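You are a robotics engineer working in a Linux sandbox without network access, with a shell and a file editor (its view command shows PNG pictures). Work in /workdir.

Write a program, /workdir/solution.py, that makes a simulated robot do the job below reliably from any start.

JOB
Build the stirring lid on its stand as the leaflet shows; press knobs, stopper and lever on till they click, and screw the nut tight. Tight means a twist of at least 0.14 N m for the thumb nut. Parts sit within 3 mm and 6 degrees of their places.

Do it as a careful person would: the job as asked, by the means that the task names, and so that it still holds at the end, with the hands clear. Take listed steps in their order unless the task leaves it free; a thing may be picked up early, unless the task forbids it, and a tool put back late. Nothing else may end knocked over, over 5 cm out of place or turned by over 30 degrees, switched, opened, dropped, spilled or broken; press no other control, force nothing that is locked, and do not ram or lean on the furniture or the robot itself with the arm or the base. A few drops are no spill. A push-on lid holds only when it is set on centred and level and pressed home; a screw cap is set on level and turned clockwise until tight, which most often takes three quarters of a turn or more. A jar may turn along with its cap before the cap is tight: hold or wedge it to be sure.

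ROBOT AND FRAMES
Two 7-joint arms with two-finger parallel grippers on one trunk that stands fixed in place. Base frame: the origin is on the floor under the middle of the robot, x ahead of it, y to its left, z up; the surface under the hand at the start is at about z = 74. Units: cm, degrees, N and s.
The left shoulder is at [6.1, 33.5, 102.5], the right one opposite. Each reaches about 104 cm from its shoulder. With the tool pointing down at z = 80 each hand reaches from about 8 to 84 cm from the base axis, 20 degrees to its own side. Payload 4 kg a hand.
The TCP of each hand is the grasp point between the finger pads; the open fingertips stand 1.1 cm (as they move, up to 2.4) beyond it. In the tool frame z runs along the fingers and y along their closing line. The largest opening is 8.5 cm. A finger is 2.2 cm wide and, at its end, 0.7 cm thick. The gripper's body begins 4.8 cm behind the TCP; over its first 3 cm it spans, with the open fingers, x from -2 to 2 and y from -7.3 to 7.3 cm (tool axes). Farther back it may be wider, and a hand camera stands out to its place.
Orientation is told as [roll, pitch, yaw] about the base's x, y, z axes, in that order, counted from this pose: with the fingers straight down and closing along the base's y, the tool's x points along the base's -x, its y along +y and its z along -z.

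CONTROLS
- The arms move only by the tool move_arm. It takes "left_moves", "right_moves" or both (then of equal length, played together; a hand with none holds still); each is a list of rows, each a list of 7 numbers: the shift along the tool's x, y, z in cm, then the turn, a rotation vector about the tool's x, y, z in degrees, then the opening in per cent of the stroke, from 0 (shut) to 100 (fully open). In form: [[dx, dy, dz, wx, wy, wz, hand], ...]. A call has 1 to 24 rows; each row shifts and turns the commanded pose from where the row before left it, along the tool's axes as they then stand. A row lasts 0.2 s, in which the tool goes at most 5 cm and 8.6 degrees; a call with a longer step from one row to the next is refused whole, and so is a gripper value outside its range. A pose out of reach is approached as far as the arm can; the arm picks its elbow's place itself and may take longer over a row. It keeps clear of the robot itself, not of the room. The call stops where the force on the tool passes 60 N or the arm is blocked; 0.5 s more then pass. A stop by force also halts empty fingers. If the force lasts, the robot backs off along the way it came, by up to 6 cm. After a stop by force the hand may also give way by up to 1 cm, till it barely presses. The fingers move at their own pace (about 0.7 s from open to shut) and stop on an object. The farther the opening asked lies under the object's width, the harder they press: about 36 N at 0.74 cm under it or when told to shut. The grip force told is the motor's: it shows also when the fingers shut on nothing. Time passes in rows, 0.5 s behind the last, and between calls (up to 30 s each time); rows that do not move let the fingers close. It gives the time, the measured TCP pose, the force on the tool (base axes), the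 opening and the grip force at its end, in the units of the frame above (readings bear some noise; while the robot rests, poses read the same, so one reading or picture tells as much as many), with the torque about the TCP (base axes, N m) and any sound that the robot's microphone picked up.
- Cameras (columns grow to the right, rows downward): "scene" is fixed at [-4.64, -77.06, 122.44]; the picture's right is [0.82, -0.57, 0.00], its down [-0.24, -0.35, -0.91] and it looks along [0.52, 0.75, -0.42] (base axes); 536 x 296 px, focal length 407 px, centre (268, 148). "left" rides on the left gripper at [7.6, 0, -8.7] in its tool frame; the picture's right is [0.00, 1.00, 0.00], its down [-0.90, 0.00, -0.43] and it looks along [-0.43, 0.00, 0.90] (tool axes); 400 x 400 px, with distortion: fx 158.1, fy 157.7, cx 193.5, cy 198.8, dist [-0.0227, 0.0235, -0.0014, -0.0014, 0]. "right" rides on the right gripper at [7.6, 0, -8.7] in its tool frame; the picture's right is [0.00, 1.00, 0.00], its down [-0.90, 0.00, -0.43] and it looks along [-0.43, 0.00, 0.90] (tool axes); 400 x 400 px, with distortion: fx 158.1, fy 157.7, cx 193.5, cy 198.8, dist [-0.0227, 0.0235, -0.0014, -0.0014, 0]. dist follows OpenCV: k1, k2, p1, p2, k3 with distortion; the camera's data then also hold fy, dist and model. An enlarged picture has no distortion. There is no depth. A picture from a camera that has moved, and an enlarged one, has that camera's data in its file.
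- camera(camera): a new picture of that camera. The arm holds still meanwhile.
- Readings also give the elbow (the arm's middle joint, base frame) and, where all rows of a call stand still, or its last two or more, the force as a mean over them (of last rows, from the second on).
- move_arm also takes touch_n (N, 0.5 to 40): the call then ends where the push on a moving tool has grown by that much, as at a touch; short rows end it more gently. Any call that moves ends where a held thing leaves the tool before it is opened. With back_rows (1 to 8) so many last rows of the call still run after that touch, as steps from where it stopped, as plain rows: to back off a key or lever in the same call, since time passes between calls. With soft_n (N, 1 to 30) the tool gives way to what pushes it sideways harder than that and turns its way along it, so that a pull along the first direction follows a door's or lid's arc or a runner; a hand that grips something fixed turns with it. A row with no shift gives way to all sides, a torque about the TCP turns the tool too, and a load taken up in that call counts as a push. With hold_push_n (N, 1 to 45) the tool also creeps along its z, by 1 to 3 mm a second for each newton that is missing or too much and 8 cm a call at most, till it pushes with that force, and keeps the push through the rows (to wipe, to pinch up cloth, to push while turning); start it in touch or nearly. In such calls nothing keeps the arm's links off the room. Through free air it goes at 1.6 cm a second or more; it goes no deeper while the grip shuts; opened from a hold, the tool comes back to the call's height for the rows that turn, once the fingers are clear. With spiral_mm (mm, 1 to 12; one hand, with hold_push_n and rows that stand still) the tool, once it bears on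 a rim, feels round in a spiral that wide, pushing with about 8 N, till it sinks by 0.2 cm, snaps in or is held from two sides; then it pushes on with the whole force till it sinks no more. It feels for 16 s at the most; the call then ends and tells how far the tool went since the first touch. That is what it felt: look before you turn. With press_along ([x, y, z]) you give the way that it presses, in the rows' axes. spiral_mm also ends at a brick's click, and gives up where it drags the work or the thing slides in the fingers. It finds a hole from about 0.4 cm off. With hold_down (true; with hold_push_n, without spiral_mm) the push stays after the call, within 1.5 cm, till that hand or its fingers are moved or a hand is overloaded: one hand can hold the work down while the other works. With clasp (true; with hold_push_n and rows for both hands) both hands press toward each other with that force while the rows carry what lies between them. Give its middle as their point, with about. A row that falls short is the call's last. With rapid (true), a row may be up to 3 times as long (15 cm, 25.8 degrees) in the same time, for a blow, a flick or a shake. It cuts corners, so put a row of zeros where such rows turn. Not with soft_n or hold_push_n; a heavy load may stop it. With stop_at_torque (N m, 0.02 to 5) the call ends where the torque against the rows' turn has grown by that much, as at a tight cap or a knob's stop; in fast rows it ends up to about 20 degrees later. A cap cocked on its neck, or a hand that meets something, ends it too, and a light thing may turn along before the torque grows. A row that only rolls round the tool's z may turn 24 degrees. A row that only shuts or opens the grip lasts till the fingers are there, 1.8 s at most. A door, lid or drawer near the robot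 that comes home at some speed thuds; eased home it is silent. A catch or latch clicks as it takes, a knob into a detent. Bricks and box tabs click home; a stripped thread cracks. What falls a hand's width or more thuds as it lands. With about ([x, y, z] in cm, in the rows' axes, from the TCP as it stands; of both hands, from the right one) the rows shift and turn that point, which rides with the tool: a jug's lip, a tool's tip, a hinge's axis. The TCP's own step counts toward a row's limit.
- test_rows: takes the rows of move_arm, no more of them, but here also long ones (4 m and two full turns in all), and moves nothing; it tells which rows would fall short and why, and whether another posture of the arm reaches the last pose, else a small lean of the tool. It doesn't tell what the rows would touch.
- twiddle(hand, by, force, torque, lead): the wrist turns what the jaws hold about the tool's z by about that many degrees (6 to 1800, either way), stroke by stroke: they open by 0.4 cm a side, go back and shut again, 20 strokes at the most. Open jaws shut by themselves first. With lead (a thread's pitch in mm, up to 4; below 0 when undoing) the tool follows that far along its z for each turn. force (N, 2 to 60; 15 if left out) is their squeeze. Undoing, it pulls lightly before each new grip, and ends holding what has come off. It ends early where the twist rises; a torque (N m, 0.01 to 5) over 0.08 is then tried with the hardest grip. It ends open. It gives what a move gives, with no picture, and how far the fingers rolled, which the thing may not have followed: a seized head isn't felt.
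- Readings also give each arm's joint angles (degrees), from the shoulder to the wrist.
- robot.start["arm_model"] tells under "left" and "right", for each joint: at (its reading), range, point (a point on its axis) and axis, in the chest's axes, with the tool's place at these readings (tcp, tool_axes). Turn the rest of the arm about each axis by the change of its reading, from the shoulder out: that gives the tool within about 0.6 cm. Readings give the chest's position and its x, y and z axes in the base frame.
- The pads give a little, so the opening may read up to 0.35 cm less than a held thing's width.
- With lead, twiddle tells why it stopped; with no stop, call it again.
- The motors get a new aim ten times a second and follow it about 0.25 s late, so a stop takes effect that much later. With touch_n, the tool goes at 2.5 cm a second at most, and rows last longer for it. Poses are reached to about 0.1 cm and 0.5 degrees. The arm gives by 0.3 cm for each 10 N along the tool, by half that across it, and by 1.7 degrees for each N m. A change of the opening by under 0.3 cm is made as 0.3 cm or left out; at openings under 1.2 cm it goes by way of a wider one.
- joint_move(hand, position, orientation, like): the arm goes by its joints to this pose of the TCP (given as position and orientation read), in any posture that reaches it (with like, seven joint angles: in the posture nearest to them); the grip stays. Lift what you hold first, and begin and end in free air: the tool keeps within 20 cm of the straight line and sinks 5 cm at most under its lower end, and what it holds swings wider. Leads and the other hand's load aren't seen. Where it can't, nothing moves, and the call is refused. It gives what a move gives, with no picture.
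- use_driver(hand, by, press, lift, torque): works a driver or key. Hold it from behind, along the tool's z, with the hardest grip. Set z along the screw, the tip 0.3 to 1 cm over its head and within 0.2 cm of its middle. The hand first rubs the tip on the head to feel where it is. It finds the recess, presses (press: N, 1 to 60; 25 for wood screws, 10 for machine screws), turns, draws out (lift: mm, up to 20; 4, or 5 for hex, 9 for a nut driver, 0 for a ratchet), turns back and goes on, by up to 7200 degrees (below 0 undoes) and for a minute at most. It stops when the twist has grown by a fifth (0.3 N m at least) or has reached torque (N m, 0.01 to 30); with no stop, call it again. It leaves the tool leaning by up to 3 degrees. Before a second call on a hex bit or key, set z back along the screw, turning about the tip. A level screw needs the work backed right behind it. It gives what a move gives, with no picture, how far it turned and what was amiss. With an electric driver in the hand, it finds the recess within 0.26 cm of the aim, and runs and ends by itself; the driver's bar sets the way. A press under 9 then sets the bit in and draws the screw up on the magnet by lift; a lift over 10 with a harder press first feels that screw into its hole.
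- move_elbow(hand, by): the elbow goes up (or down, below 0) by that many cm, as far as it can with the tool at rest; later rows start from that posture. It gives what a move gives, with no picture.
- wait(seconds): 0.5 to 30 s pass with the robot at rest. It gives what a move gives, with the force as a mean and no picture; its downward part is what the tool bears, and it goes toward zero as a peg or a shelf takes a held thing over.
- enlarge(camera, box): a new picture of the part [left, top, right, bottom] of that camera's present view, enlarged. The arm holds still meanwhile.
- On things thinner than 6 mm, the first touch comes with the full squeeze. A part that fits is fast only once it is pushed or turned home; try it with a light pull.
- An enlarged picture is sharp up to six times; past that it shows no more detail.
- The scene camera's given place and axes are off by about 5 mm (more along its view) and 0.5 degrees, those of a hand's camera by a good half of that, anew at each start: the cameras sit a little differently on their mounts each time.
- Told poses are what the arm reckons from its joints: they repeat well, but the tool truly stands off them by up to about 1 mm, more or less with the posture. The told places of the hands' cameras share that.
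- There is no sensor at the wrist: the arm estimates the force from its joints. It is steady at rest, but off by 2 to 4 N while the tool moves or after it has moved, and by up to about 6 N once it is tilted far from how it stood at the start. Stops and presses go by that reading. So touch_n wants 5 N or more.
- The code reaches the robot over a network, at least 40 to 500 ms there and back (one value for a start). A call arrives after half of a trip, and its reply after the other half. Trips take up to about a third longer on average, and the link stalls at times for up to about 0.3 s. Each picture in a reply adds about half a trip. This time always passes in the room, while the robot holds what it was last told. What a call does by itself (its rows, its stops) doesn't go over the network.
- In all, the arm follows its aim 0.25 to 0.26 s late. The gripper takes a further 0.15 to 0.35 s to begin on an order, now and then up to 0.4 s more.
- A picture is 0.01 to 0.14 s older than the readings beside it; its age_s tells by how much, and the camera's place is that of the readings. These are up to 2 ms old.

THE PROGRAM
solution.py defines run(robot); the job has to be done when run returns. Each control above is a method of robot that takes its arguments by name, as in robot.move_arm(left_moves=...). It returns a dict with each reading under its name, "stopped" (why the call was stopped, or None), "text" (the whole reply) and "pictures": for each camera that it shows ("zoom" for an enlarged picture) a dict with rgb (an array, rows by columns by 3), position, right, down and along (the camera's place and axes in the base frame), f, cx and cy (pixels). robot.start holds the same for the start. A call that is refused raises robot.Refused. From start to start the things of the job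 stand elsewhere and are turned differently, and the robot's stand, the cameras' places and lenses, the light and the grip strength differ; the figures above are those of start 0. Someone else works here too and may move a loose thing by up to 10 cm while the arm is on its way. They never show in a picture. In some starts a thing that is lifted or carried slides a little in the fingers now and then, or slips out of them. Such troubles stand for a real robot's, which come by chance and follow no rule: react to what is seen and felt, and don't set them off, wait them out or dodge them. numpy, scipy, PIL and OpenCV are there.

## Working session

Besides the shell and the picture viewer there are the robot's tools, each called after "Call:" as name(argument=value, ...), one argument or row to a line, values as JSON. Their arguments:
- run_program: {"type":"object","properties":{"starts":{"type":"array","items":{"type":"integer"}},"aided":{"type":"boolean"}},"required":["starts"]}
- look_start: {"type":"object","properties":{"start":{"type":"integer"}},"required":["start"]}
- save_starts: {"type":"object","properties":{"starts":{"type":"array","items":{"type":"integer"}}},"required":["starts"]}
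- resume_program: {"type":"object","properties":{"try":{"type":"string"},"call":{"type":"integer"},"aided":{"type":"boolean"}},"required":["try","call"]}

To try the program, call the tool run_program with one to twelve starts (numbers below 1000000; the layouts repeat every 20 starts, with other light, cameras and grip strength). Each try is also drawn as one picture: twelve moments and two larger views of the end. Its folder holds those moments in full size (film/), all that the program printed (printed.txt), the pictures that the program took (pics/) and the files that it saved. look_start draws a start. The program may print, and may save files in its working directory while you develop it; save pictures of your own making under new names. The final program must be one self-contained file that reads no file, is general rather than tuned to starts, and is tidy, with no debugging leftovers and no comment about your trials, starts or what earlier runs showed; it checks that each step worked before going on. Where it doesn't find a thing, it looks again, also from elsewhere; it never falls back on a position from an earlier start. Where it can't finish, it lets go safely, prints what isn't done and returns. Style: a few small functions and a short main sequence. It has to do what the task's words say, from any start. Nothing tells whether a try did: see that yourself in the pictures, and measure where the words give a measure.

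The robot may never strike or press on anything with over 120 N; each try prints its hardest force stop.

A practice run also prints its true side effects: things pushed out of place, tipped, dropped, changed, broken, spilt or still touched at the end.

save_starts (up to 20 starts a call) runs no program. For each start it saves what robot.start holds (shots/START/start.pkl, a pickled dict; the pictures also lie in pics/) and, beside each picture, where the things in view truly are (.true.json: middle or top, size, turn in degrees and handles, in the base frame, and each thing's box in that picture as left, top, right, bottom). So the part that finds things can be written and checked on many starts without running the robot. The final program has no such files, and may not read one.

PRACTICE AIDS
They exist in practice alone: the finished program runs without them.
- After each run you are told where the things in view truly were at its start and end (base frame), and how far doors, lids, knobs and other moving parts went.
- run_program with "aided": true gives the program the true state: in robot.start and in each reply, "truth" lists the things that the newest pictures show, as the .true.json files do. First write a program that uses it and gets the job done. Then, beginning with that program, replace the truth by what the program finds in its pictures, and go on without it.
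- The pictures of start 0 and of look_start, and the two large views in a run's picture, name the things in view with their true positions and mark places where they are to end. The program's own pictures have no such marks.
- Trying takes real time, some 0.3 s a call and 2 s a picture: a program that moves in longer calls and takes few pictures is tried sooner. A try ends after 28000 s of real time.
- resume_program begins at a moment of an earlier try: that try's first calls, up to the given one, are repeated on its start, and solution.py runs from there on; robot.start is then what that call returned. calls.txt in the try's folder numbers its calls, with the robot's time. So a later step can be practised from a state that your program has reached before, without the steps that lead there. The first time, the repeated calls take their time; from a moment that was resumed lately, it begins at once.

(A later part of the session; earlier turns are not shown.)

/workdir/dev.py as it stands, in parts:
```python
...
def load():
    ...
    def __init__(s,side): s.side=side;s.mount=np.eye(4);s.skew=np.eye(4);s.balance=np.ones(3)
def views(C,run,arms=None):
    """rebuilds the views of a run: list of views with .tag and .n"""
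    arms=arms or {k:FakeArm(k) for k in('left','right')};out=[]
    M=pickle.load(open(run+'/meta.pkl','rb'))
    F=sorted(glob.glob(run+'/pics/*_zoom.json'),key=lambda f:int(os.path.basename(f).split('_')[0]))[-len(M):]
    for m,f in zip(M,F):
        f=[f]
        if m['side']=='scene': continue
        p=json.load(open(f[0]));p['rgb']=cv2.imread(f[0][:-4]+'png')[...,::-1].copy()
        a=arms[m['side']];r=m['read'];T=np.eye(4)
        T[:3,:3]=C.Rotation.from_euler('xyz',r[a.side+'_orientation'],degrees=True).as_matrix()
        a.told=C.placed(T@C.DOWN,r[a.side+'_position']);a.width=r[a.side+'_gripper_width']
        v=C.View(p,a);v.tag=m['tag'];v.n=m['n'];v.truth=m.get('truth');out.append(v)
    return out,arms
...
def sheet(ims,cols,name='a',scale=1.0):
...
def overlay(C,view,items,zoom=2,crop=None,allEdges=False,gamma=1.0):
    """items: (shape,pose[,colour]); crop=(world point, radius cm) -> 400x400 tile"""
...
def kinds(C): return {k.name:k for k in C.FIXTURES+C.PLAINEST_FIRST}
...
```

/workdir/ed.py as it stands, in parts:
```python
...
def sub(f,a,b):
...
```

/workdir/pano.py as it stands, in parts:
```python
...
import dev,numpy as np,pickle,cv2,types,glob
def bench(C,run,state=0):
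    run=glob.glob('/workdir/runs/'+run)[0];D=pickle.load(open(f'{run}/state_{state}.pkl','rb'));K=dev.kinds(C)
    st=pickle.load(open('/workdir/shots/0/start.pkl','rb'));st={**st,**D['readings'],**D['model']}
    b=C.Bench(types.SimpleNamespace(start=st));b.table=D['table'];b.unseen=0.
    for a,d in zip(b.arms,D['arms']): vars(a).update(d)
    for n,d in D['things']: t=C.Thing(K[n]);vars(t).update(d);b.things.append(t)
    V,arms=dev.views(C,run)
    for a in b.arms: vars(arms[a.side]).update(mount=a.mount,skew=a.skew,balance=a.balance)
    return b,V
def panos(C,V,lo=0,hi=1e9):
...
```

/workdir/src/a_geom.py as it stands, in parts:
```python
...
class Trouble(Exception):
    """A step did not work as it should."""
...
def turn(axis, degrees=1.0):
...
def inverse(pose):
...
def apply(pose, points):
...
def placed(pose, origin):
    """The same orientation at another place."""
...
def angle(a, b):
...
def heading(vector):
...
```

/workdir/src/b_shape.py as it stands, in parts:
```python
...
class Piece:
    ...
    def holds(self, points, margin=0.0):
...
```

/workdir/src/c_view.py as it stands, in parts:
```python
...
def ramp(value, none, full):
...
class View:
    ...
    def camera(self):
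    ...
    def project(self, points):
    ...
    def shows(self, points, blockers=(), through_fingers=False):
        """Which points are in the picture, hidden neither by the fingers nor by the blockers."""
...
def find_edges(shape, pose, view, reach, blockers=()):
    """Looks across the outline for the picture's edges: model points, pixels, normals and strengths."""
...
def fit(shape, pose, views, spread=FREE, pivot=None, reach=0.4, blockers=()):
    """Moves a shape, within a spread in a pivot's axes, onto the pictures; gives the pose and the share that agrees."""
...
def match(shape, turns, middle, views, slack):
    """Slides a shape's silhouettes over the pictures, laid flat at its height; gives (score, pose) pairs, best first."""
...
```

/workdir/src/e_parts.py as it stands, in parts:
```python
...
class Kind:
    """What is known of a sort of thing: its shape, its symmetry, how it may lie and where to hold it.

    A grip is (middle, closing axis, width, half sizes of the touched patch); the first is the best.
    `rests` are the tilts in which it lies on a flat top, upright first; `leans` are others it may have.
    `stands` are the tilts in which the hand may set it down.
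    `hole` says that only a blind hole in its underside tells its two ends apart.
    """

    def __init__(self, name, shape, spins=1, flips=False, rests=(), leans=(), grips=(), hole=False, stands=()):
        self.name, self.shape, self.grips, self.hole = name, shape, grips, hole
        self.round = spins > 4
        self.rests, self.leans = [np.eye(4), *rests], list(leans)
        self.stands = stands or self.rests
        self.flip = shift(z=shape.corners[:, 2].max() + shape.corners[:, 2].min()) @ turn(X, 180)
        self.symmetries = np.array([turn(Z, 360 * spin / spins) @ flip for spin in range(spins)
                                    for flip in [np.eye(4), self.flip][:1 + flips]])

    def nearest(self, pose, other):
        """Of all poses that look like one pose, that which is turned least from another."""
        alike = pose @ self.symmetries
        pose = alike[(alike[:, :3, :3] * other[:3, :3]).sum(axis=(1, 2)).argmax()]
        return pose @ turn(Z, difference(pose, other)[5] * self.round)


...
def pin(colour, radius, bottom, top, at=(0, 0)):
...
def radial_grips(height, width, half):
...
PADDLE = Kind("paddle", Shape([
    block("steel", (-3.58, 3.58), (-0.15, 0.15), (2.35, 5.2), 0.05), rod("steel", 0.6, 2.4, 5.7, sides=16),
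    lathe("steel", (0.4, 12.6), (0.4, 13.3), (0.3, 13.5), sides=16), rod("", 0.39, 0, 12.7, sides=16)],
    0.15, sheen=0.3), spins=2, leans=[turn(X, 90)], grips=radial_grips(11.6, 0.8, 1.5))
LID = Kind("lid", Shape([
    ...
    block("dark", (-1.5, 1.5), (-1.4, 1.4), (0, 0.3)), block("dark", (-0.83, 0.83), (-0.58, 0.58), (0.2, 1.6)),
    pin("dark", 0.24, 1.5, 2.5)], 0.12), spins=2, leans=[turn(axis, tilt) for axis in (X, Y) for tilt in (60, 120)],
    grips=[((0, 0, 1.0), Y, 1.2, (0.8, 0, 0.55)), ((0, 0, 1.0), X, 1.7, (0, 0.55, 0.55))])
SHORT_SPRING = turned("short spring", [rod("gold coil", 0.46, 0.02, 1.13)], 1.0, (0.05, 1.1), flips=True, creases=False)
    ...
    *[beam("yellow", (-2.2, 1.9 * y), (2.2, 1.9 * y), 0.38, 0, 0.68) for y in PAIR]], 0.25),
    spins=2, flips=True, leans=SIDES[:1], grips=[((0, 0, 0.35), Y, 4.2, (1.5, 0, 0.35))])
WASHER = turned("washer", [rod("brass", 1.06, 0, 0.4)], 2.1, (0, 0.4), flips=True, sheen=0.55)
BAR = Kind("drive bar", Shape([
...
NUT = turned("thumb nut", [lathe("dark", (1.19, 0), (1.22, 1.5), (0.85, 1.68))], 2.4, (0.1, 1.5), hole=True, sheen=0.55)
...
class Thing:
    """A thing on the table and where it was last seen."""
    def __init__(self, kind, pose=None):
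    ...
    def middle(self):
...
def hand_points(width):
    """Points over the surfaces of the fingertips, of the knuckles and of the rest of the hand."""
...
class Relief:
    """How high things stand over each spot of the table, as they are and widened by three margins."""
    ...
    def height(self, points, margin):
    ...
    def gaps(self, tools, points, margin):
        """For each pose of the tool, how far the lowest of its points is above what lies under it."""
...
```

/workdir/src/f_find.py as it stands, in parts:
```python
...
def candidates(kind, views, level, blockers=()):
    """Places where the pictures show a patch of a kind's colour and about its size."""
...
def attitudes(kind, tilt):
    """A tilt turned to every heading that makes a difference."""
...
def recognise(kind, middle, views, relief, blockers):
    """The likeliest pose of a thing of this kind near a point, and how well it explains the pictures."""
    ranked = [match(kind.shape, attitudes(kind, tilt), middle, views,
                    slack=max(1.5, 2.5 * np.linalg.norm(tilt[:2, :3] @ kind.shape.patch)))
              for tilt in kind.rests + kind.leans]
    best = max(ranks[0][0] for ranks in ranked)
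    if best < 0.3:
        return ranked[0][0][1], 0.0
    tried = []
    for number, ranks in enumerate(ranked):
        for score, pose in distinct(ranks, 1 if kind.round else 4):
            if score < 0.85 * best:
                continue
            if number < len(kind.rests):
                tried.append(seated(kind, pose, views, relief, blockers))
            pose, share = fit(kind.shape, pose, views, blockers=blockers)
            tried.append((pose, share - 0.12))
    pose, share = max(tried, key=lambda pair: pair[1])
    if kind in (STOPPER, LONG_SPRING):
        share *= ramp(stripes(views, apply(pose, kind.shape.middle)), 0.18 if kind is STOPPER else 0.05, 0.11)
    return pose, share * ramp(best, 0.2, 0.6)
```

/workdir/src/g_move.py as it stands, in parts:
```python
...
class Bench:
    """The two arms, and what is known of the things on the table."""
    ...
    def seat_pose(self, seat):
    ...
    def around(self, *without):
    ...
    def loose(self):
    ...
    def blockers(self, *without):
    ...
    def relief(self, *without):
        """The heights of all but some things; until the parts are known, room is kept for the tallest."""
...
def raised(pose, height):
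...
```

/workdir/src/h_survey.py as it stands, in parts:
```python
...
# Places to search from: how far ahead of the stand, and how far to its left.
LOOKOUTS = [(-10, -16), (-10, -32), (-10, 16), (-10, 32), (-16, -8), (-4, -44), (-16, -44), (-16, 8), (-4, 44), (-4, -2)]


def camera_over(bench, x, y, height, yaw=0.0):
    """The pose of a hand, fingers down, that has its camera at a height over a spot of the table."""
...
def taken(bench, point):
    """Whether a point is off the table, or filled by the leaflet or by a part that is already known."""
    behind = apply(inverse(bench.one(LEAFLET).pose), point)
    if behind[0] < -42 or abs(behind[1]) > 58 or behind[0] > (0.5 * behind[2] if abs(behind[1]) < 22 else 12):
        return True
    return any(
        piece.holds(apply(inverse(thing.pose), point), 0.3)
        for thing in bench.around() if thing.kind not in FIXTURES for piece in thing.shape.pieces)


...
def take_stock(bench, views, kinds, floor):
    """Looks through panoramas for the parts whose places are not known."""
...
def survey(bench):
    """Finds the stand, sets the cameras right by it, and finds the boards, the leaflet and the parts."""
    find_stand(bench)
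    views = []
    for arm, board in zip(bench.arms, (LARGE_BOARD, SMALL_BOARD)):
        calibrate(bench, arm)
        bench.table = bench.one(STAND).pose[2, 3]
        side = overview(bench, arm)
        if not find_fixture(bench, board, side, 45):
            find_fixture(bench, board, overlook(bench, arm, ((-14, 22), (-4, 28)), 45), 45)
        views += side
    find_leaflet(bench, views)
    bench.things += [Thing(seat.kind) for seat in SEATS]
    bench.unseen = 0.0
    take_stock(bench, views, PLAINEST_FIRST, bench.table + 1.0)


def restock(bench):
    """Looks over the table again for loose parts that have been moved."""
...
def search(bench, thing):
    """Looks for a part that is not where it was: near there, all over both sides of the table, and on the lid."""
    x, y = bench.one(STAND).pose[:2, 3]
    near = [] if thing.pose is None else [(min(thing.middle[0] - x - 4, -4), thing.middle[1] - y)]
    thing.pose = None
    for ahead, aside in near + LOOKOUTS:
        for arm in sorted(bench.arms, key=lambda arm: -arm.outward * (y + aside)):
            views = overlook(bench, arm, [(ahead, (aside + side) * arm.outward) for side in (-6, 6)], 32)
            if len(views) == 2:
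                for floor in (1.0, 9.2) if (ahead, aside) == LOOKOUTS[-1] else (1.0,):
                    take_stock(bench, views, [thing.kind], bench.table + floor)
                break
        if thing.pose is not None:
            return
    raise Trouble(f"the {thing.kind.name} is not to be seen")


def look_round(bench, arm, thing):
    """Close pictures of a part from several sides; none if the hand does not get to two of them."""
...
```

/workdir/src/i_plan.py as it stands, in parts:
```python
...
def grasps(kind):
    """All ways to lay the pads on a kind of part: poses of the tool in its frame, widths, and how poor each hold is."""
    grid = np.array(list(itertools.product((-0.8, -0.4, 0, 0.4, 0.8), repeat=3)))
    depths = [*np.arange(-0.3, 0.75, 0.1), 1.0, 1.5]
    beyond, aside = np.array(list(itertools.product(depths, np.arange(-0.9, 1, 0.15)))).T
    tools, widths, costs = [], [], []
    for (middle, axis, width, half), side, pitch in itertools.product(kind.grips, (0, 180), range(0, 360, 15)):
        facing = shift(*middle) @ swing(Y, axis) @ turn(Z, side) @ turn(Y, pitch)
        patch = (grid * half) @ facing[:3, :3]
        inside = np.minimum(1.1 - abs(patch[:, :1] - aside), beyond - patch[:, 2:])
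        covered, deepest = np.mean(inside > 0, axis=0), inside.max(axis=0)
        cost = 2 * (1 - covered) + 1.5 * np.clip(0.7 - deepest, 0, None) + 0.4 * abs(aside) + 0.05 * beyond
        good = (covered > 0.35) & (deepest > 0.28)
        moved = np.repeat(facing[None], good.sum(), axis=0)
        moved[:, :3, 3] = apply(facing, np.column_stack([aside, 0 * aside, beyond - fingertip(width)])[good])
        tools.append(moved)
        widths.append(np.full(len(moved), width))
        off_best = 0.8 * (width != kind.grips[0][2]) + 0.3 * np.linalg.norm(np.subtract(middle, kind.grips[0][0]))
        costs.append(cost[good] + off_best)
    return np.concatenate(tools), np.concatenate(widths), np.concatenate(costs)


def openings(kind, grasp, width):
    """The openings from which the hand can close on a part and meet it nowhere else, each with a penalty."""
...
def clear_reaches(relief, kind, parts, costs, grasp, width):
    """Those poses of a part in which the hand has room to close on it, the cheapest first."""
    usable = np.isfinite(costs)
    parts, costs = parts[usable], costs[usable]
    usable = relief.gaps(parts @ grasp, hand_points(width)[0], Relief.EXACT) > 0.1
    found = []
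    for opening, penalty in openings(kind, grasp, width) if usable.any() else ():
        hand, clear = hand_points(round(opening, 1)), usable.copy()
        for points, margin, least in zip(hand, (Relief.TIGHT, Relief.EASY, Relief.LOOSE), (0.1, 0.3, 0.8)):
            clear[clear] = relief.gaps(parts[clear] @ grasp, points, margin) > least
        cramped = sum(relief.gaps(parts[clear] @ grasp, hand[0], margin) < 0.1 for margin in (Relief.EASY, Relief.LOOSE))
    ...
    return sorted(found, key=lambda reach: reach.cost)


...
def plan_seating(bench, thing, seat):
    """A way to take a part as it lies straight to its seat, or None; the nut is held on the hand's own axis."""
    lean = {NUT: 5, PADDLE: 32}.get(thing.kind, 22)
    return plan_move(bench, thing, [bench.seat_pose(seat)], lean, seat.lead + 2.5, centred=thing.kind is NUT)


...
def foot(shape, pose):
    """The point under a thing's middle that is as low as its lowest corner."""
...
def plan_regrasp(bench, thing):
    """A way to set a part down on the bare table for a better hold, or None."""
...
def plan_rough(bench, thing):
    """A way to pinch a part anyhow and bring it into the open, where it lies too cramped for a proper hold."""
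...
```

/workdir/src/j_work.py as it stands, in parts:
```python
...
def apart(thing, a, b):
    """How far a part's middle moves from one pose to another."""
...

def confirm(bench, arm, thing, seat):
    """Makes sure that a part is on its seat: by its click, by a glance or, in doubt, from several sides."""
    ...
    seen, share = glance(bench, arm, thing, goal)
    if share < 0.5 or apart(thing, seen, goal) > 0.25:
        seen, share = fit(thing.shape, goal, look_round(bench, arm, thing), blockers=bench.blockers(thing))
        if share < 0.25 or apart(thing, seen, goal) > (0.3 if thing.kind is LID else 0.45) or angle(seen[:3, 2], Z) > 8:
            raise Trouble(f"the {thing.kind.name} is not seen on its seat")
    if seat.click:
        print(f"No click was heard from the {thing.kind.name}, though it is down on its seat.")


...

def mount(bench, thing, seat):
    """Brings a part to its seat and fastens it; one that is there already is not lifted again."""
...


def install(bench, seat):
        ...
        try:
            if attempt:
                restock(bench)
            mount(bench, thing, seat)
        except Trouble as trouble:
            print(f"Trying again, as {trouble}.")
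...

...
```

```bash
cd /workdir && cat ed.py && cat > tplan.py <<'EOF'
"""offline: can every part be taken from any fallen pose? tplan.py run kinds [n] [where]"""
import dev,pano,sys,numpy as np,time,pickle,glob,types
C=dev.load();np.set_printoptions(precision=1,suppress=True)
def light(run,state):
    run=glob.glob('/workdir/runs/'+run)[0];D=pickle.load(open(f'{run}/state_{state}.pkl','rb'));K=dev.kinds(C)
    st=pickle.load(open('/workdir/shots/0/start.pkl','rb'));st={**st,**D['readings'],**D['model']}
    b=C.Bench(types.SimpleNamespace(start=st));b.table=D['table'];b.unseen=0.
    for n,d in D['things']: t=C.Thing(K[n]);vars(t).update(d);b.things.append(t)
    return b
def lay(b,t,tilt,yaw,xy):
    pose=C.turn(C.Z,yaw)@tilt;pose=C.placed(pose,np.r_[xy,100]-C.foot(t.shape,pose));P=C.apply(pose,np.vstack([t.shape.skin,t.shape.corners]))
    H=b.relief(t).height(P,0)
    if np.ptp(H)>.05: return None
    return C.raised(pose,H.max()-100)
TILTS={'paddle':[C.turn(C.X,90)],'shutter':[np.eye(4),C.turn(C.X,66),C.turn(C.Y,63),C.turn(C.X,118),C.turn(C.Y,117)],'drive bar':[np.eye(4),C.turn(C.X,90),C.turn(C.Y,10)@C.turn(C.X,90)],'link frame':[np.eye(4)],'lid':[np.eye(4)]}
if __name__=='__main__':
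  rng=np.random.default_rng(0);runs=[r[14:] for r in sorted(glob.glob('/workdir/runs/'+sys.argv[1]+'*'))];where=sys.argv[4] if len(sys.argv)>4 else 'table'
  for i in map(int,sys.argv[2].split(',')):
    seat=C.SEATS[i];k=seat.kind;tilts=TILTS.get(k.name,k.rests+k.leans*(k is C.LEVER))
    for j,tilt in enumerate(tilts):
        res=[];t0=time.time()
        while len(res)<int(sys.argv[3]):
            b=light(rng.choice(runs),i);t=next(t for t in b.all(k) if not t.fitted);s=b.one(C.STAND).pose[:2,3]
            xy=s+(rng.uniform([-22,-38],[8,38]) if where=='table' else rng.uniform(-5,5,2));yaw=rng.uniform(0,360)
            t.pose=lay(b,t,tilt,yaw,xy)
            if t.pose is None or (t.middle[2]>b.table+4)!=(where=='lid'): continue
            out=''
            for _ in range(6):
                if C.plan_seating(b,t,seat): out+='S';break
                p=C.plan_regrasp(b,t)
                if p: out+='g'
                else:
                    try: p=C.plan_rough(b,t);out+='r'
                    except C.Trouble: out+='!';break
                t.pose=p.end.part
                if k is C.LEVER and t.pose[2,2]>.9: t.pose=lay(b,t,k.rests[1],C.heading(t.pose[:3,0]),t.middle[:2])
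                elif t.pose[2,2]>.8: t.pose=lay(b,t,np.eye(4),C.heading(t.pose[:3,0]),t.middle[:2])
                if t.pose is None: t.pose=p.end.part
            res.append(out if out[-1]=='S' else '%s@%s,%d'%(out,(xy-s).round().astype(int),yaw))
        print(k.name,j,'t%d'%C.angle(tilt[:3,2],C.Z),*res,'%.0fs'%(time.time()-t0),flush=True)
EOF
(timeout 560 python tplan.py 022 0,1,7,12,13,14 10 > /tmp/a.txt 2>&1 &  timeout 560 python tplan.py 022 5,6,8,9,10,11,15 10 > /tmp/b.txt 2>&1; wait); cat /tmp/a.txt /tmp/b.txt
```

```text
import os;os.chdir('/workdir')
def sub(f,a,b):
    import glob
    f=glob.glob(f'src/{f}_*.py')[0] if len(f)==1 else f
    s=open(f).read();assert s.count(a)==1,(f,a,s.count(a));open(f,'w').write(s.replace(a,b))
paddle 0 t90 !@[-22  27],12 gS gS !@[-22  20],184 gS !@[ -5 -18],87 !@[-16   2],188 S gS gS 20s
lid 0 t0 S S S S S S S S S S 29s
shutter 0 t0 S S S S S S S S S S 9s
shutter 1 t65 gS gS gS gS gS gS gS gS gS gS 39s
shutter 2 t63 gS S S rrrrrr@[-14  -1],281 gS S gS rgS S S 213s
shutter 3 t118 rrrrrr@[ 4 20],125 rrrrrr@[  2 -27],29 rrrrrr@[-11  29],120 rrrrrr@[-11 -20],31 rrrrrr@[-20 -21],29 rrrrrr@[-18 -10],85 rrrrrr@[-22 -35],356 rrrrrr@[-21  10],198 rrrrrr@[-10  18],337 rrrrrr@[-11   1],84 123s
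shutter 4 t117 rrrrrr@[-17  -8],243 rrrrrr@[ -5 -34],198 rrrrrr@[-16  -4],188 rrrrrr@[-18  -3],280 rrrrrr@[-11   0],287 rrrrrr@[ 0 22],347 rrrrrr@[  2 -12],239 rrrrrr@[-19  -1],258 rrrrrr@[ 6 26],349 rrrrrr@[-10   7],249 126s
knob 0 t0 S S gS S S S S S S S 30s
knob 1 t90 ggS gS ggS gS !@[ 6 -5],343 gS gS ggS gS ggS 48s
knob 2 t180 gggS gggS gggS gggS gggS gggS gggS gggS rgggS gggS 391s
stopper 0 t0 S S S S S S S S S S 30s
stopper 1 t90 gS gS gS gS ggS ggS !@[ 1 31],171 gS gS gS 46s
```

```bash
cd /workdir && cat > t12.py <<'EOF'
import dev,pano,numpy as np,sys,cv2
C=dev.load();np.set_printoptions(precision=2,suppress=True)
ims=[]
for run,lo,hi in (('024_start22',144,156),('024_start21',165,176),('024_start23',151,159)):
    b,V=pano.bench(C,run,0)
    for v in V:
        if lo<=v.n<=hi: ims.append(cv2.resize(v.rgb,(400,400)));print(run,v.n,v.tag)
dev.sheet(ims[:9],3)
EOF
python t12.py
```

```text
bash:  7323 Killed                     python t12.py
```

View /workdir/v/a.png

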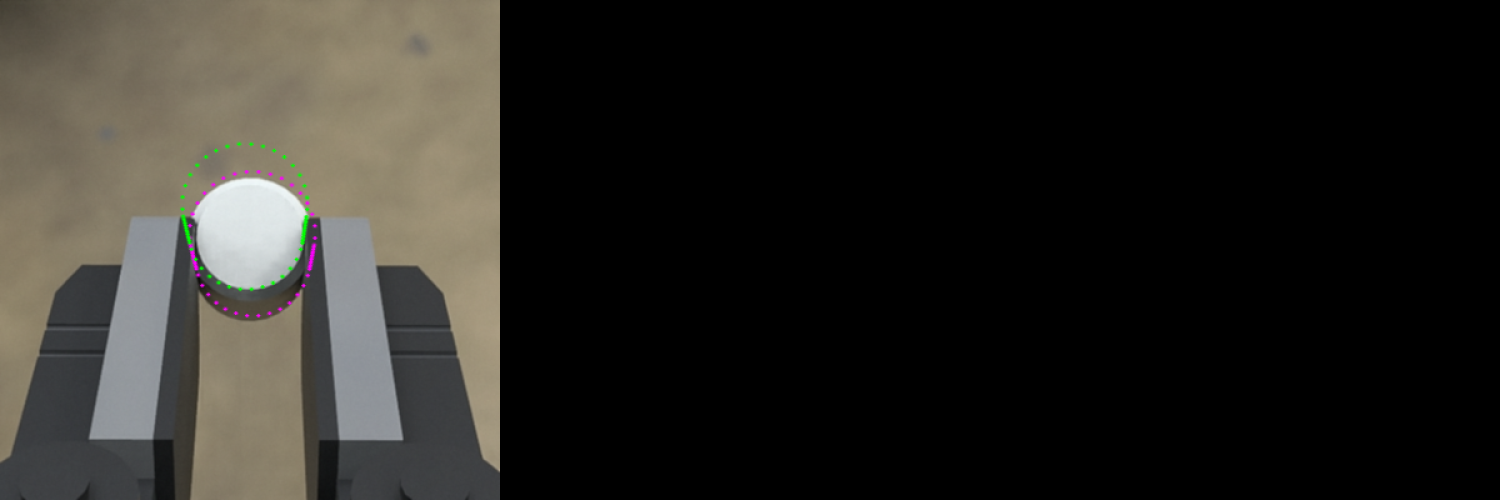

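```bash
cd /workdir && free -m | head -2 && python - <<'EOF'
from ed import sub
sub('dev.py','def views(C,run,arms=None):','def views(C,run,arms=None,lo=0,hi=1e9):')
sub('dev.py',"if m['side']=='scene': continue","if m['side']=='scene' or not lo<=m['n']<=hi: continue")
sub('pano.py','def bench(C,run,state=0):','def bench(C,run,state=0,lo=0,hi=1e9):')
sub('pano.py','V,arms=dev.views(C,run)','V,arms=dev.views(C,run,None,lo,hi)')
EOF
sed -i 's/pano.bench(C,run,0)/pano.bench(C,run,0,lo,hi)/' t12.py && python t12.py; df -h /workdir | tail -1
```

```text
               total        used        free      shared  buff/cache   available
Mem:            3984         295        3762          13         102        3689
024_start22 149 examine
024_start22 153 examine
024_start22 156 examine
024_start21 171 examine
024_start21 173 examine
024_start21 176 examine
024_start23 155 examine
024_start23 157 examine
024_start23 159 examine
/dev/vda        252G  5.4G   76G   7% /
```

View /workdir/v/a.png

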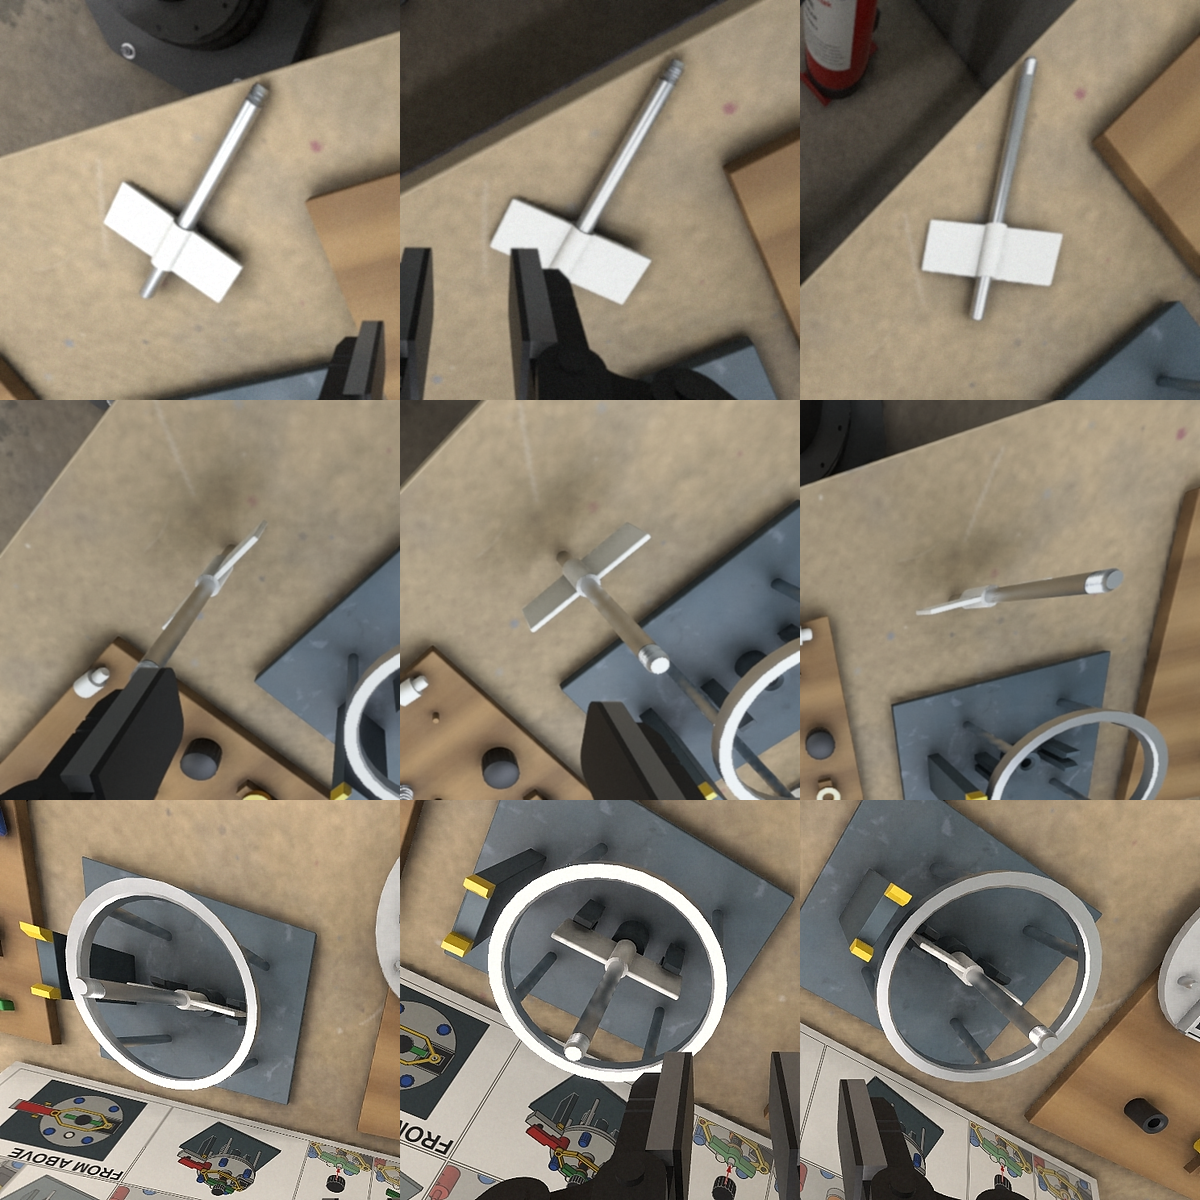

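```bash
cd /workdir && cat > t12.py <<'EOF'
import dev,pano,numpy as np,sys,cv2
C=dev.load();np.set_printoptions(precision=2,suppress=True)
ims=[];k=C.PADDLE
for run,lo,hi,m in (('024_start22',144,156,(34.5,22.7,74.6)),('024_start21',165,176,(39.4,4.9,80.7)),('024_start23',151,159,(47.9,4,81.7))):
    b,V=pano.bench(C,run,0,lo,hi);t=b.one(k);m=np.array(m)
    ranked=[C.match(k.shape,C.attitudes(k,tilt),m,V,2.) for tilt in k.rests+k.leans];print([round(r[0][0],2) for r in ranked])
    pose=ranked[run[-1]=='2'][0][1];pose,sh=C.fit(k.shape,pose,V,blockers=b.blockers(t));print(sh,C.apply(pose,k.shape.middle),C.angle(pose[:3,2],C.Z),C.recognise(k,m,V,b.relief(t),b.blockers(t))[1])
    for v in V[:3]:
        im=v.rgb.copy();pts,px,nr,st=C.find_edges(k.shape,pose,v,.06,b.blockers(t));s=2
        im=cv2.resize(im,None,fx=s,fy=s)
        for p,q in zip(v.project(C.apply(pose,pts)),st): cv2.circle(im,(int(p[0]*s),int(p[1]*s)),2,(int(255*(1-q)),int(255*q),0),-1)
        ims.append(cv2.resize(im,(500,500),interpolation=cv2.INTER_AREA))
dev.sheet(ims[:6],3)
EOF
python t12.py
```

```text
[0.23, 0.47]
0.6151292698969951 [34.52 22.62 74.75] 86.77389073282278 0.3423260234585616
[0.3, 0.18]
0.7201651638503757 [39.29  4.9  80.69] 0.13098898207896958 0.0
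[0.26, 0.2]
0.6593313633420146 [47.9   4.07 81.7 ] 0.14019630968798708 0.001347630873173008
```

View /workdir/v/a.png

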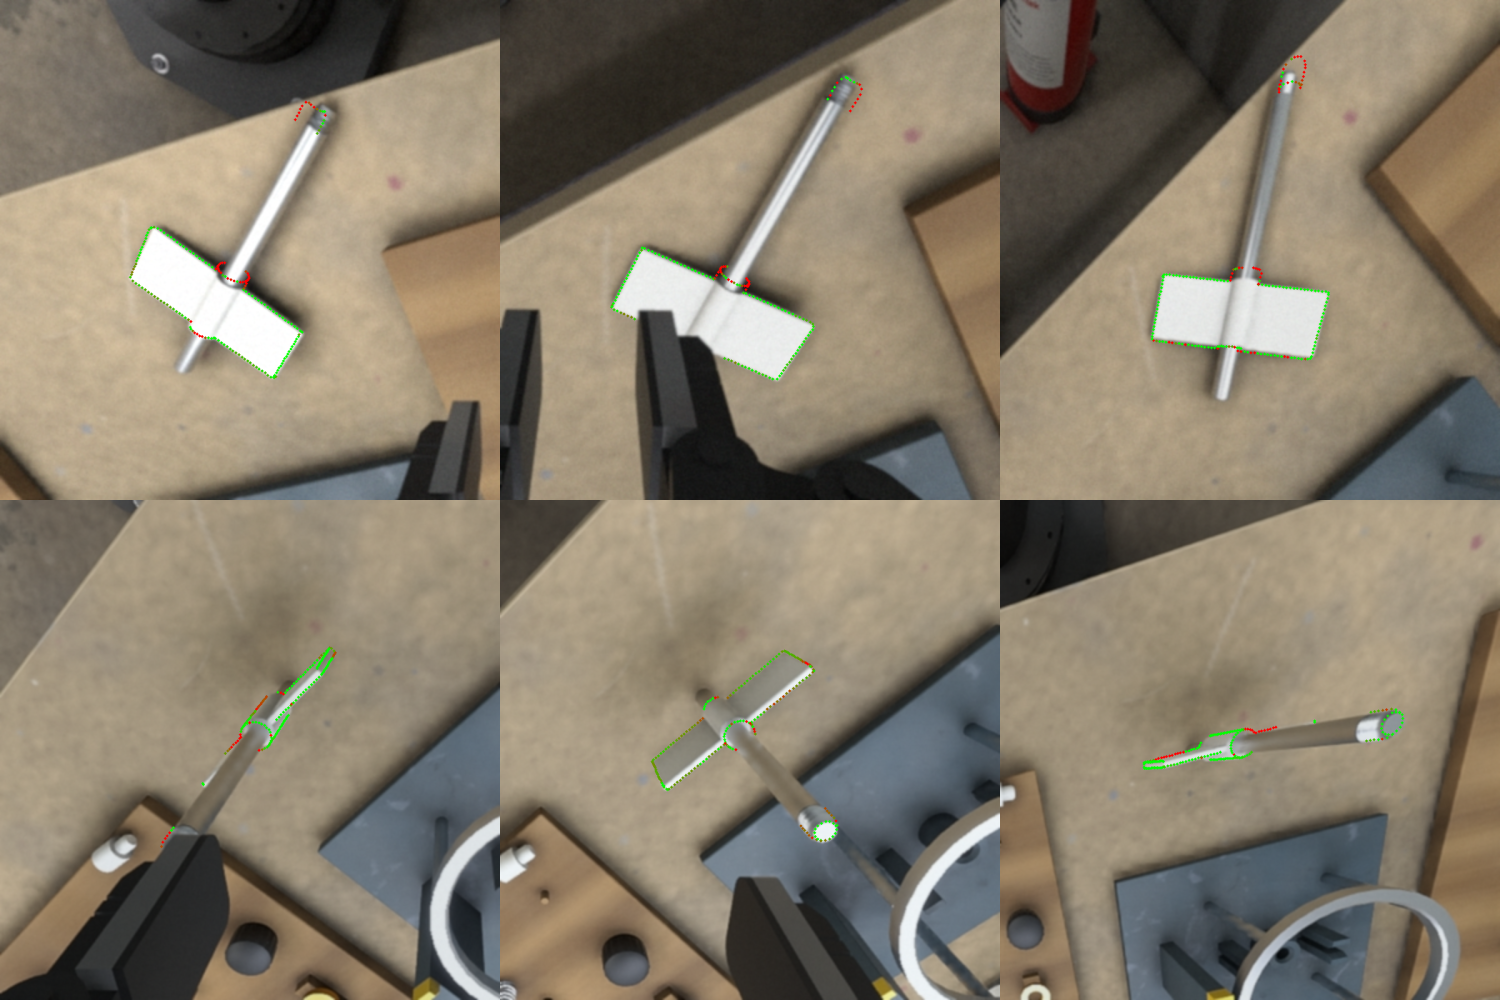

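```bash
cd /workdir && grep -E "^(13[6-9][0-9]) " runs/024_start20/calls.log | cut -c1-150 | grep -v enlarge; cat > t13.py <<'EOF'
import dev,pano,numpy as np,sys,cv2
C=dev.load();np.set_printoptions(precision=2,suppress=True)
b,V=pano.bench(C,'024_start20',10,1192,1399);P=pano.panos(C,V);t=b.one(C.SEAL);t.pose=None
m=np.array([49.7,2.4,83.2]);ims=[]
for v in P:
    ok=v.shows(m[None],b.blockers())[0]
    print(v.n,v.arm.side,v.camera[:3,3],ok,[p for p in C.candidates(C.SEAL,[v],83.6,b.blockers())][:3])
    if ok: ims.append(dev.overlay(C,v,[],1,(m,8)))
dev.sheet(ims,6)
EOF
python t13.py
```

```text
1364 search joint_move hand=left -> [46.35,28.2,97.06] [1.4,1.4,-1.7] [-1.3,-0.2,0.5] 3.0 
1365 search joint_move hand=left -> [51.51,42.15,97.31] [-0.3,-0.1,0.0] [1.0,-1.0,1.3] 3.0 
1366 search move_arm l=(2,[0.02,0.01,-0.01,-0.37,0.12,-0.01],35.3) -> [51.52,42.14,97.31] [0.3,-0.2,-0.1] [0.9,0.2,2.1] 3.0 
1373 search joint_move hand=left -> [50.47,44.39,95.75] [3.0,-1.0,109.1] [1.1,0.1,1.2] 3.0 
1374 search joint_move hand=left -> [50.15,47.04,95.84] [-1.8,-2.7,-140.5] [0.9,1.1,0.4] 3.0 
1375 search joint_move hand=left -> [50.48,50.32,97.35] [0.0,0.1,-29.9] [1.0,-1.1,0.4] 3.0 
1376 search move_arm l=(2,[0.02,0.03,0.03,-0.07,-0.08,0.09],35.3) -> [50.47,50.44,97.32] [-0.1,0.1,-29.9] [0.0,-1.6,-0.1] 3.0 
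1383 search joint_move hand=left -> [57.49,33.83,97.47] [-0.7,0.3,-140.8] [0.9,0.2,0.6] 3.0 
1384 search joint_move hand=left -> [57.99,14.9,97.55] [-0.1,-0.6,109.3] [0.2,2.4,-0.2] 3.0 
1385 search joint_move hand=left -> [51.47,-3.8,97.3] [0.1,-0.1,0.0] [1.7,2.9,2.8] 3.0 
1386 search move_arm l=(2,[-0.02,-0.04,-0.02,0.03,0.12,-0.01],35.3) -> [51.47,-3.9,97.33] [0.1,-0.1,0.0] [1.8,2.8,2.6] 3.0 
1393 search move_arm l=(5,[-0.02,12.06,0.03,0.03,0.12,-0.01],35.3) -> [51.56,8.21,97.35] [-0.1,0.3,0.0] [1.4,0.4,1.2] 3.0 
1205 left [ 38.23  20.44 113.55] True [array([49.91,  0.57, 83.6 ]), array([45.23, -4.93, 83.6 ])]
1213 left [ 38.26  36.31 113.49] True []
1224 right [ 38.34 -12.01 103.6 ] True []
1232 right [ 38.4  -27.81 103.48] False []
1239 right [ 38.33 -18.01 105.61] True []
1246 right [ 38.29  -5.82 105.58] True []
1255 right [ 38.36 -33.83 105.66] False [array([ 45.04, -18.65,  83.6 ])]
1262 right [ 38.37 -21.89 105.58] True []
1272 left [ 38.2   14.33 105.51] False [array([44.66, -4.78, 83.6 ])]
1279 left [ 38.27  26.37 105.36] True []
1286 left [ 38.33  30.29 105.56] True []
1294 left [ 38.22  42.34 105.47] False []
1304 right [ 32.43  -9.91 105.59] True []
1311 right [ 32.23   2.11 105.56] True []
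1321 right [ 44.33 -45.81 105.54] False []
1328 right [ 44.29 -33.95 105.57] False [array([ 46.51, -18.56,  83.6 ])]
1335 right [ 32.4  -45.93 105.51] False [array([ 43.43, -21.76,  83.6 ])]
1344 right [ 32.3  -33.91 105.52] False [array([ 43.34, -18.54,  83.6 ])]
1356 left [ 32.2    6.35 105.51] False [array([43.02, -6.94, 83.6 ])]
1363 left [ 32.17  18.25 105.44] False [array([52.59, -0.45, 83.6 ]), array([43.16, -3.69, 83.6 ])]
1372 left [ 44.21  42.3  105.43] False []
1382 left [ 44.28  54.2  105.5 ] False []
1392 left [ 44.22  -3.72 105.46] True []
1399 left [ 44.32   8.35 105.51] True [array([49.2 ,  2.46, 83.6 ]), array([46.22, -6.46, 83.6 ])]
```

View /workdir/v/a.png

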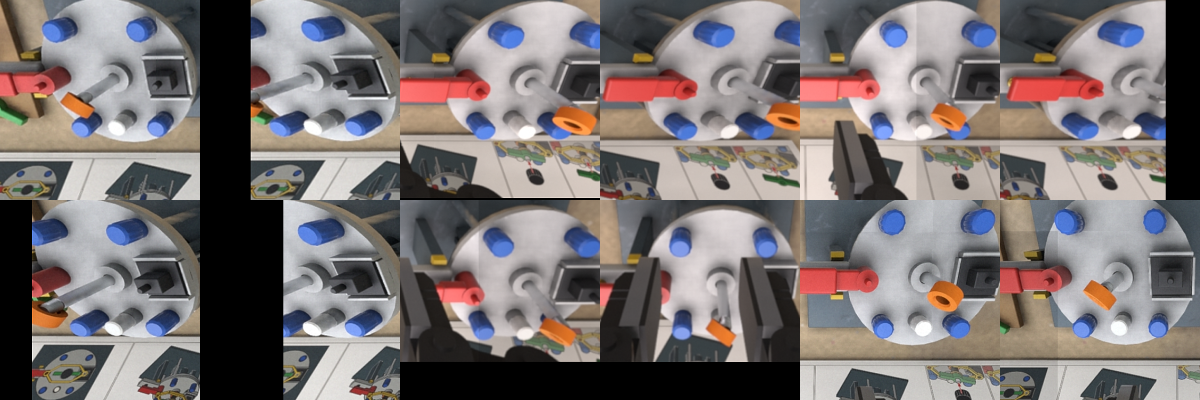

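```bash
cd /workdir && cp -r src bak/src_024 && python - <<'EOF'
from ed import sub
# shallow pinch
sub('i',"depths = [*np.arange(-0.3, 0.75, 0.1), 1.0, 1.5]","depths = [*np.arange(-0.3, 0.75, 0.1), 0.14, 1.0, 1.5]")
sub('i',"""    usable = relief.gaps(parts @ grasp, hand_points(width)[0], Relief.EXACT) > 0.1
    found = []
    for opening, penalty in openings(kind, grasp, width) if usable.any() else ():
        hand, clear = hand_points(round(opening, 1)), usable.copy()
""","""    under = relief.gaps(parts @ grasp, hand_points(width)[0], Relief.EXACT)
    costs, found = costs + 3.0 * (under < 0.1), []
    for opening, penalty in openings(kind, grasp, width) if (under > 0.03).any() else ():
        hand, clear = hand_points(round(opening, 1)), under > 0.03
""")
sub('i',"{NUT: 5, PADDLE: 32}","{NUT: 5, PADDLE: 48}")
# paddle, shutter
sub('e',"""    0.15, sheen=0.3), spins=2, leans=[turn(X, 90)], grips=radial_grips(11.6, 0.8, 1.5))""",
"""    0.15, sheen=0.3), spins=2, rests=[turn(X, 91.5)], stands=[turn(X, 90)], grips=radial_grips(11.6, 0.8, 1.5), contrast=0.7)""")
sub('e',"""    pin("dark", 0.24, 1.5, 2.5)], 0.12), spins=2, leans=[turn(axis, tilt) for axis in (X, Y) for tilt in (60, 120)],
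    grips=[((0, 0, 1.0), Y, 1.2, (0.8, 0, 0.55)), ((0, 0, 1.0), X, 1.7, (0, 0.55, 0.55))])""",
"""    pin("dark", 0.24, 1.5, 2.5)], 0.12), spins=2, rests=[turn(X, 119), turn(Y, 121)], leans=[turn(X, 60), turn(Y, 60)],
    stands=[IDENTITY, turn(X, 35), turn(Y, 35), turn(X, 119), turn(Y, 121)],
    grips=[((0, 0, 1.0), Y, 1.2, (0.8, 0, 0.55)), ((0, 0, 1.0), X, 1.7, (0, 0.55, 0.55)),
           ((0, 0, 0.15), Y, 2.8, (1.2, 0, 0.15)), ((0, 0, 0.15), X, 3.0, (0, 1.2, 0.15))])""")
sub('e',"""    `hole` says that only a blind hole in its underside tells its two ends apart.
""","""    `hole` says that only a blind hole in its underside tells its two ends apart.
    `contrast` is how well its colour stands out from the table's.
""")
sub('e',"""    def __init__(self, name, shape, spins=1, flips=False, rests=(), leans=(), grips=(), hole=False, stands=()):
        self.name, self.shape, self.grips, self.hole = name, shape, grips, hole
""","""    def __init__(self, name, shape, spins=1, flips=False, rests=(), leans=(), stands=(), grips=(), hole=False,
                 contrast=1.0):
        self.name, self.shape, self.grips, self.hole, self.contrast = name, shape, grips, hole, contrast
""")
sub('f',"    if best < 0.3:\n","    if best < 0.3 * kind.contrast:\n")
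sub('f',"ramp(best, 0.2, 0.6)","ramp(best / kind.contrast, 0.2, 0.6)")
EOF
sed -i 's/contrast=0.7/contrast=0.6/' src/e_parts.py
sed -i "s/'shutter':\[.*C.turn(C.Y,117)\],//; s/'paddle':\[C.turn(C.X,90)\]/'paddle':[C.turn(C.X,91.5)]/" tplan.py
python t12.py; (timeout 500 python tplan.py 022 0,7,13,12,14 8 > /tmp/a.txt 2>&1 &  timeout 500 python tplan.py 022 8,9,10,11,15 6 > /tmp/b.txt 2>&1; wait); cat /tmp/a.txt /tmp/b.txt
```

```text
[0.23, 0.48]
0.6559789038358016 [34.5  22.62 74.66] 88.60082658214405 0.5359789038358016
[0.3, 0.18]
0.7201651638503757 [39.29  4.9  80.69] 0.13098898207896958 0.5268152716351623
[0.26, 0.19]
0.6593313633420146 [47.9   4.07 81.7 ] 0.14019630968798708 0.006000070713648072
paddle 0 t91 !@[-22  27],12 gS !@[-22  28],353 gS gS !@[ -5 -18],87 gS gS 25s
shutter 0 t0 S S S S S S S S 5s
shutter 1 t119 gS ggS gS ggS ggS ggS rggS ggS 367s
short spring 0 t0 S S S gS S S 40s
short spring 1 t90 gggggg@[-18  17],189 gggggg@[-7 30],336 gggggg@[-11   5],115 gggggg@[-12  -8],320 gggggg@[-15   9],30 gggggg@[  2 -20],315 90s
lever 0 t0 S S gS S S S 22s
lever 1 t20 S S S S S S 5s
lever 2 t90 ggS ggS gS gS ggS gS 38s
lever 3 t90 ggS gS ggS gS !@[-1 25],322 ggS 35s
lever 4 t180 gggS gggS gggS rgggS gggS rgggS 237s
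seal 0 t0 S S S S S S 12s
```

```bash
cd /workdir && python - <<'EOF'
from ed import sub
sub('e',"if width > 1.3 * height else","if width > 0.85 * height else")
EOF
(timeout 570 python tplan.py 022 13,12,14,8 6 > /tmp/a.txt 2>&1 &  timeout 570 python tplan.py 022 10,11,15 5 > /tmp/b.txt 2>&1; wait); cat /tmp/a.txt /tmp/b.txt
```

```text
washer 0 t0 S S !@[-22  27],12 S !@[-2 11],221 !@[-18  17],189 120s
washer 1 t90 gS gS gS gS gS gS 82s
link frame 0 t0 S S S S S S 4s
drive bar 0 t0 S gS S S S S 10s
drive bar 1 t90 gS gS rgS gS rgS rgS 84s
drive bar 2 t90 rrrrrr@[-20  -2],154 rrrrrr@[ -4 -29],336 rrrrrr@[-1 25],322 rrrrrr@[-21  16],204 rrrrrr@[-11 -25],141 rrrrrr@[-19  15],118 136s
short spring 0 t0 S S S S S S 11s
short spring 1 t90 gS gS ggS gS gS ggS 54s
seal 0 t0 !@[ 2 31],218 S gS S S 68s
seal 1 t90 gS gS gS gS gS 85s
long spring 0 t0 S S S S !@[ 6 -5],343 65s
long spring 1 t90 ggS ggS ggS ggS gS 51s
thumb nut 0 t0 S S S S S 1s
thumb nut 1 t90 gS gS gS ggS gS 16s
thumb nut 2 t180 gggS ggS gggS ggS gggS 242s
```

```bash
cd /workdir && python - <<'EOF'
from ed import sub
sub('e',"""    spins=2, flips=True, leans=SIDES[:1],
    grips=[((0, 0, 0.5)""","""    spins=2, flips=True, leans=SIDES[:1], stands=[IDENTITY, turn(X, 40)],
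    grips=[((0, 0, 0.5)""")
sub('h',"""    return any(
        piece.holds(apply(inverse(thing.pose), point), 0.3)
        for thing in bench.around() if thing.kind not in FIXTURES for piece in thing.shape.pieces)
""","""    parts = bench.loose() + [thing for thing in bench.around(*bench.all(PADDLE)) if thing.fitted]
    return any(piece.holds(apply(inverse(thing.pose), point), 0.3) for thing in parts for piece in thing.shape.pieces)
""")
sub('h',"""for floor in (1.0, 9.2) if (ahead, aside) == LOOKOUTS[-1] else (1.0,):""","""for floor in FLOORS if abs(aside) < 8 else FLOORS[:1]:""")
sub('h',"""(-4, 44), (-4, -2)]
""","""(-4, 44), (-4, -2)]
# Heights over the table at which a part may lie: on a board, on the lid, and on the tip of the shaft.
FLOORS = (1.0, 9.2, 13.8)
""")
sub('h',"all over both sides of the table, and on the lid.","all over both sides of the table, and on the stand.")
sub('h',"""    take_stock(bench, views, PLAINEST_FIRST, bench.table + 1.0)


def restock""","""    take_stock(bench, views, PLAINEST_FIRST, bench.table + FLOORS[0])


def restock""")
sub('h',"PLAINEST_FIRST, bench.table + 1.0)","PLAINEST_FIRST, bench.table + FLOORS[0])")
sub('j',"""def confirm(bench, arm, thing, seat):""",'''def seen_on_seat(bench, arm, thing, seat):
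    """How well pictures from several sides show a part on its seat; not at all if it stands off it."""
    goal = bench.seat_pose(seat)
    seen, share = fit(thing.shape, goal, look_round(bench, arm, Thing(thing.kind, goal)), blockers=bench.blockers(thing))
    return share * (apart(thing, seen, goal) < (0.3 if thing.kind is LID else 0.45) and angle(seen[:3, 2], Z) < 8)


def confirm(bench, arm, thing, seat):''')
sub('j',"""    if share < 0.5 or apart(thing, seen, goal) > 0.25:
        seen, share = fit(thing.shape, goal, look_round(bench, arm, thing), blockers=bench.blockers(thing))
        if share < 0.25 or apart(thing, seen, goal) > (0.3 if thing.kind is LID else 0.45) or angle(seen[:3, 2], Z) > 8:
            raise Trouble(f"the {thing.kind.name} is not seen on its seat")
""","""    if (share < 0.5 or apart(thing, seen, goal) > 0.25) and seen_on_seat(bench, arm, thing, seat) < 0.25:
        raise Trouble(f"the {thing.kind.name} is not seen on its seat")
""")
sub('j',"""def mount(bench, thing, seat):""",'''def fell_home(bench, thing, seat):
    """Whether a part that was lost just over its seat, and need not be fastened, has dropped right on it."""
    goal = bench.seat_pose(seat)
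    over = thing.pose is not None and np.linalg.norm((thing.middle - apply(goal, thing.shape.middle))[:2]) < 1.5
    if over and not seat.click and seat.kind is not NUT and seen_on_seat(bench, bench.arms[0], thing, seat) > 0.5:
        thing.pose = goal
    return thing.pose is goal


def mount(bench, thing, seat):''')
sub('j',"""            if attempt:
                restock(bench)
            mount(bench, thing, seat)
""","""            if attempt == 0:
                mount(bench, thing, seat)
            elif not fell_home(bench, thing, seat):
                restock(bench)
                mount(bench, thing, seat)
""")
EOF
grep -n "def fit" -A16 src/c_view.py | head -5; cat bsurvey.py | head -40; timeout 300 python tplan.py 022 14 5
```

```text
183:def fit(shape, pose, views, spread=FREE, pivot=None, reach=0.4, blockers=()):
184-    """Moves a shape, within a spread in a pivot's axes, onto the pictures; gives the pose and the share that agrees."""
185-    pivot = shift(*apply(pose, shape.middle)) if pivot is None else pivot
186-    local = inverse(pivot) @ pose
187-
"""bsurvey.py runglob : replays the survey's perception on saved panoramas"""
import dev,pano,numpy as np,cv2,glob,sys,time,multiprocessing as mp
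cv2.setNumThreads(1)
C=dev.load();np.set_printoptions(precision=1,suppress=True);TN={getattr(C,v).name:k for k,v in dev.NAMES.items()}
def one(run):
    b,V=pano.bench(C,run,0);P=[p for p in pano.panos(C,V,0,125)][1:5];t0=time.process_time()
    T={(t['name'],tuple(t['centre'])):t for v in V if v.n<=P[-1].n for t in (v.truth or [])};T=list(T.values())+dev.truth(int(run.split('start')[1]))
    b.things=[b.one(C.STAND),b.one(C.LEAFLET)];out=[]
    if not C.find_fixture(b,C.LARGE_BOARD,P[:2],45): out.append('NO LARGE')
    if not C.find_fixture(b,C.SMALL_BOARD,P[2:],45): out.append('NO SMALL')
    b.things+=[C.Thing(s.kind) for s in C.SEATS];log={};f=C.recognise
    def g(kind,*a,**k):
        o=f(kind,*a,**k);log[o[0].tobytes()]=o[1]
        if len(sys.argv)>2 and kind.name==sys.argv[2]: print(a[0],C.apply(o[0],kind.shape.middle),round(C.heading(o[0][:3,0])),round(o[1],2))
        return o
    C.recognise=g;C.take_stock(b,P,C.PLAINEST_FIRST,b.table+1.);C.recognise=f
    for t in b.things:
        if t.kind in C.FIXTURES: continue
        if t.pose is None: out.append('MISS '+t.kind.name);continue
        q=min((q for q in T if q['name']==TN[t.kind.name]),key=lambda q:np.linalg.norm(q['centre']-t.middle));e=np.linalg.norm(q['centre']-t.middle);s=log.get(t.pose.tobytes(),0)
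        if e>.5 or s<.5: out.append('%s%s %.2f e%.1f'%('BAD '*int(e>.5),t.kind.name,s,e))
    return '%s %.0fs %s'%(run,time.process_time()-t0,' | '.join(out))
if __name__=='__main__':
    runs=sorted(r[5:-12] for g in sys.argv[1].split(',') for r in glob.glob('runs/'+g+'/state_0.pkl'))
    with mp.Pool(2) as p:
        for s in p.imap(one,runs): print(s,flush=True)
drive bar 0 t0 S gS S S S 12s
drive bar 1 t90 gS gS ggS gS gS 40s
drive bar 2 t90 ggS ggS rggS ggS ggS 98s
```

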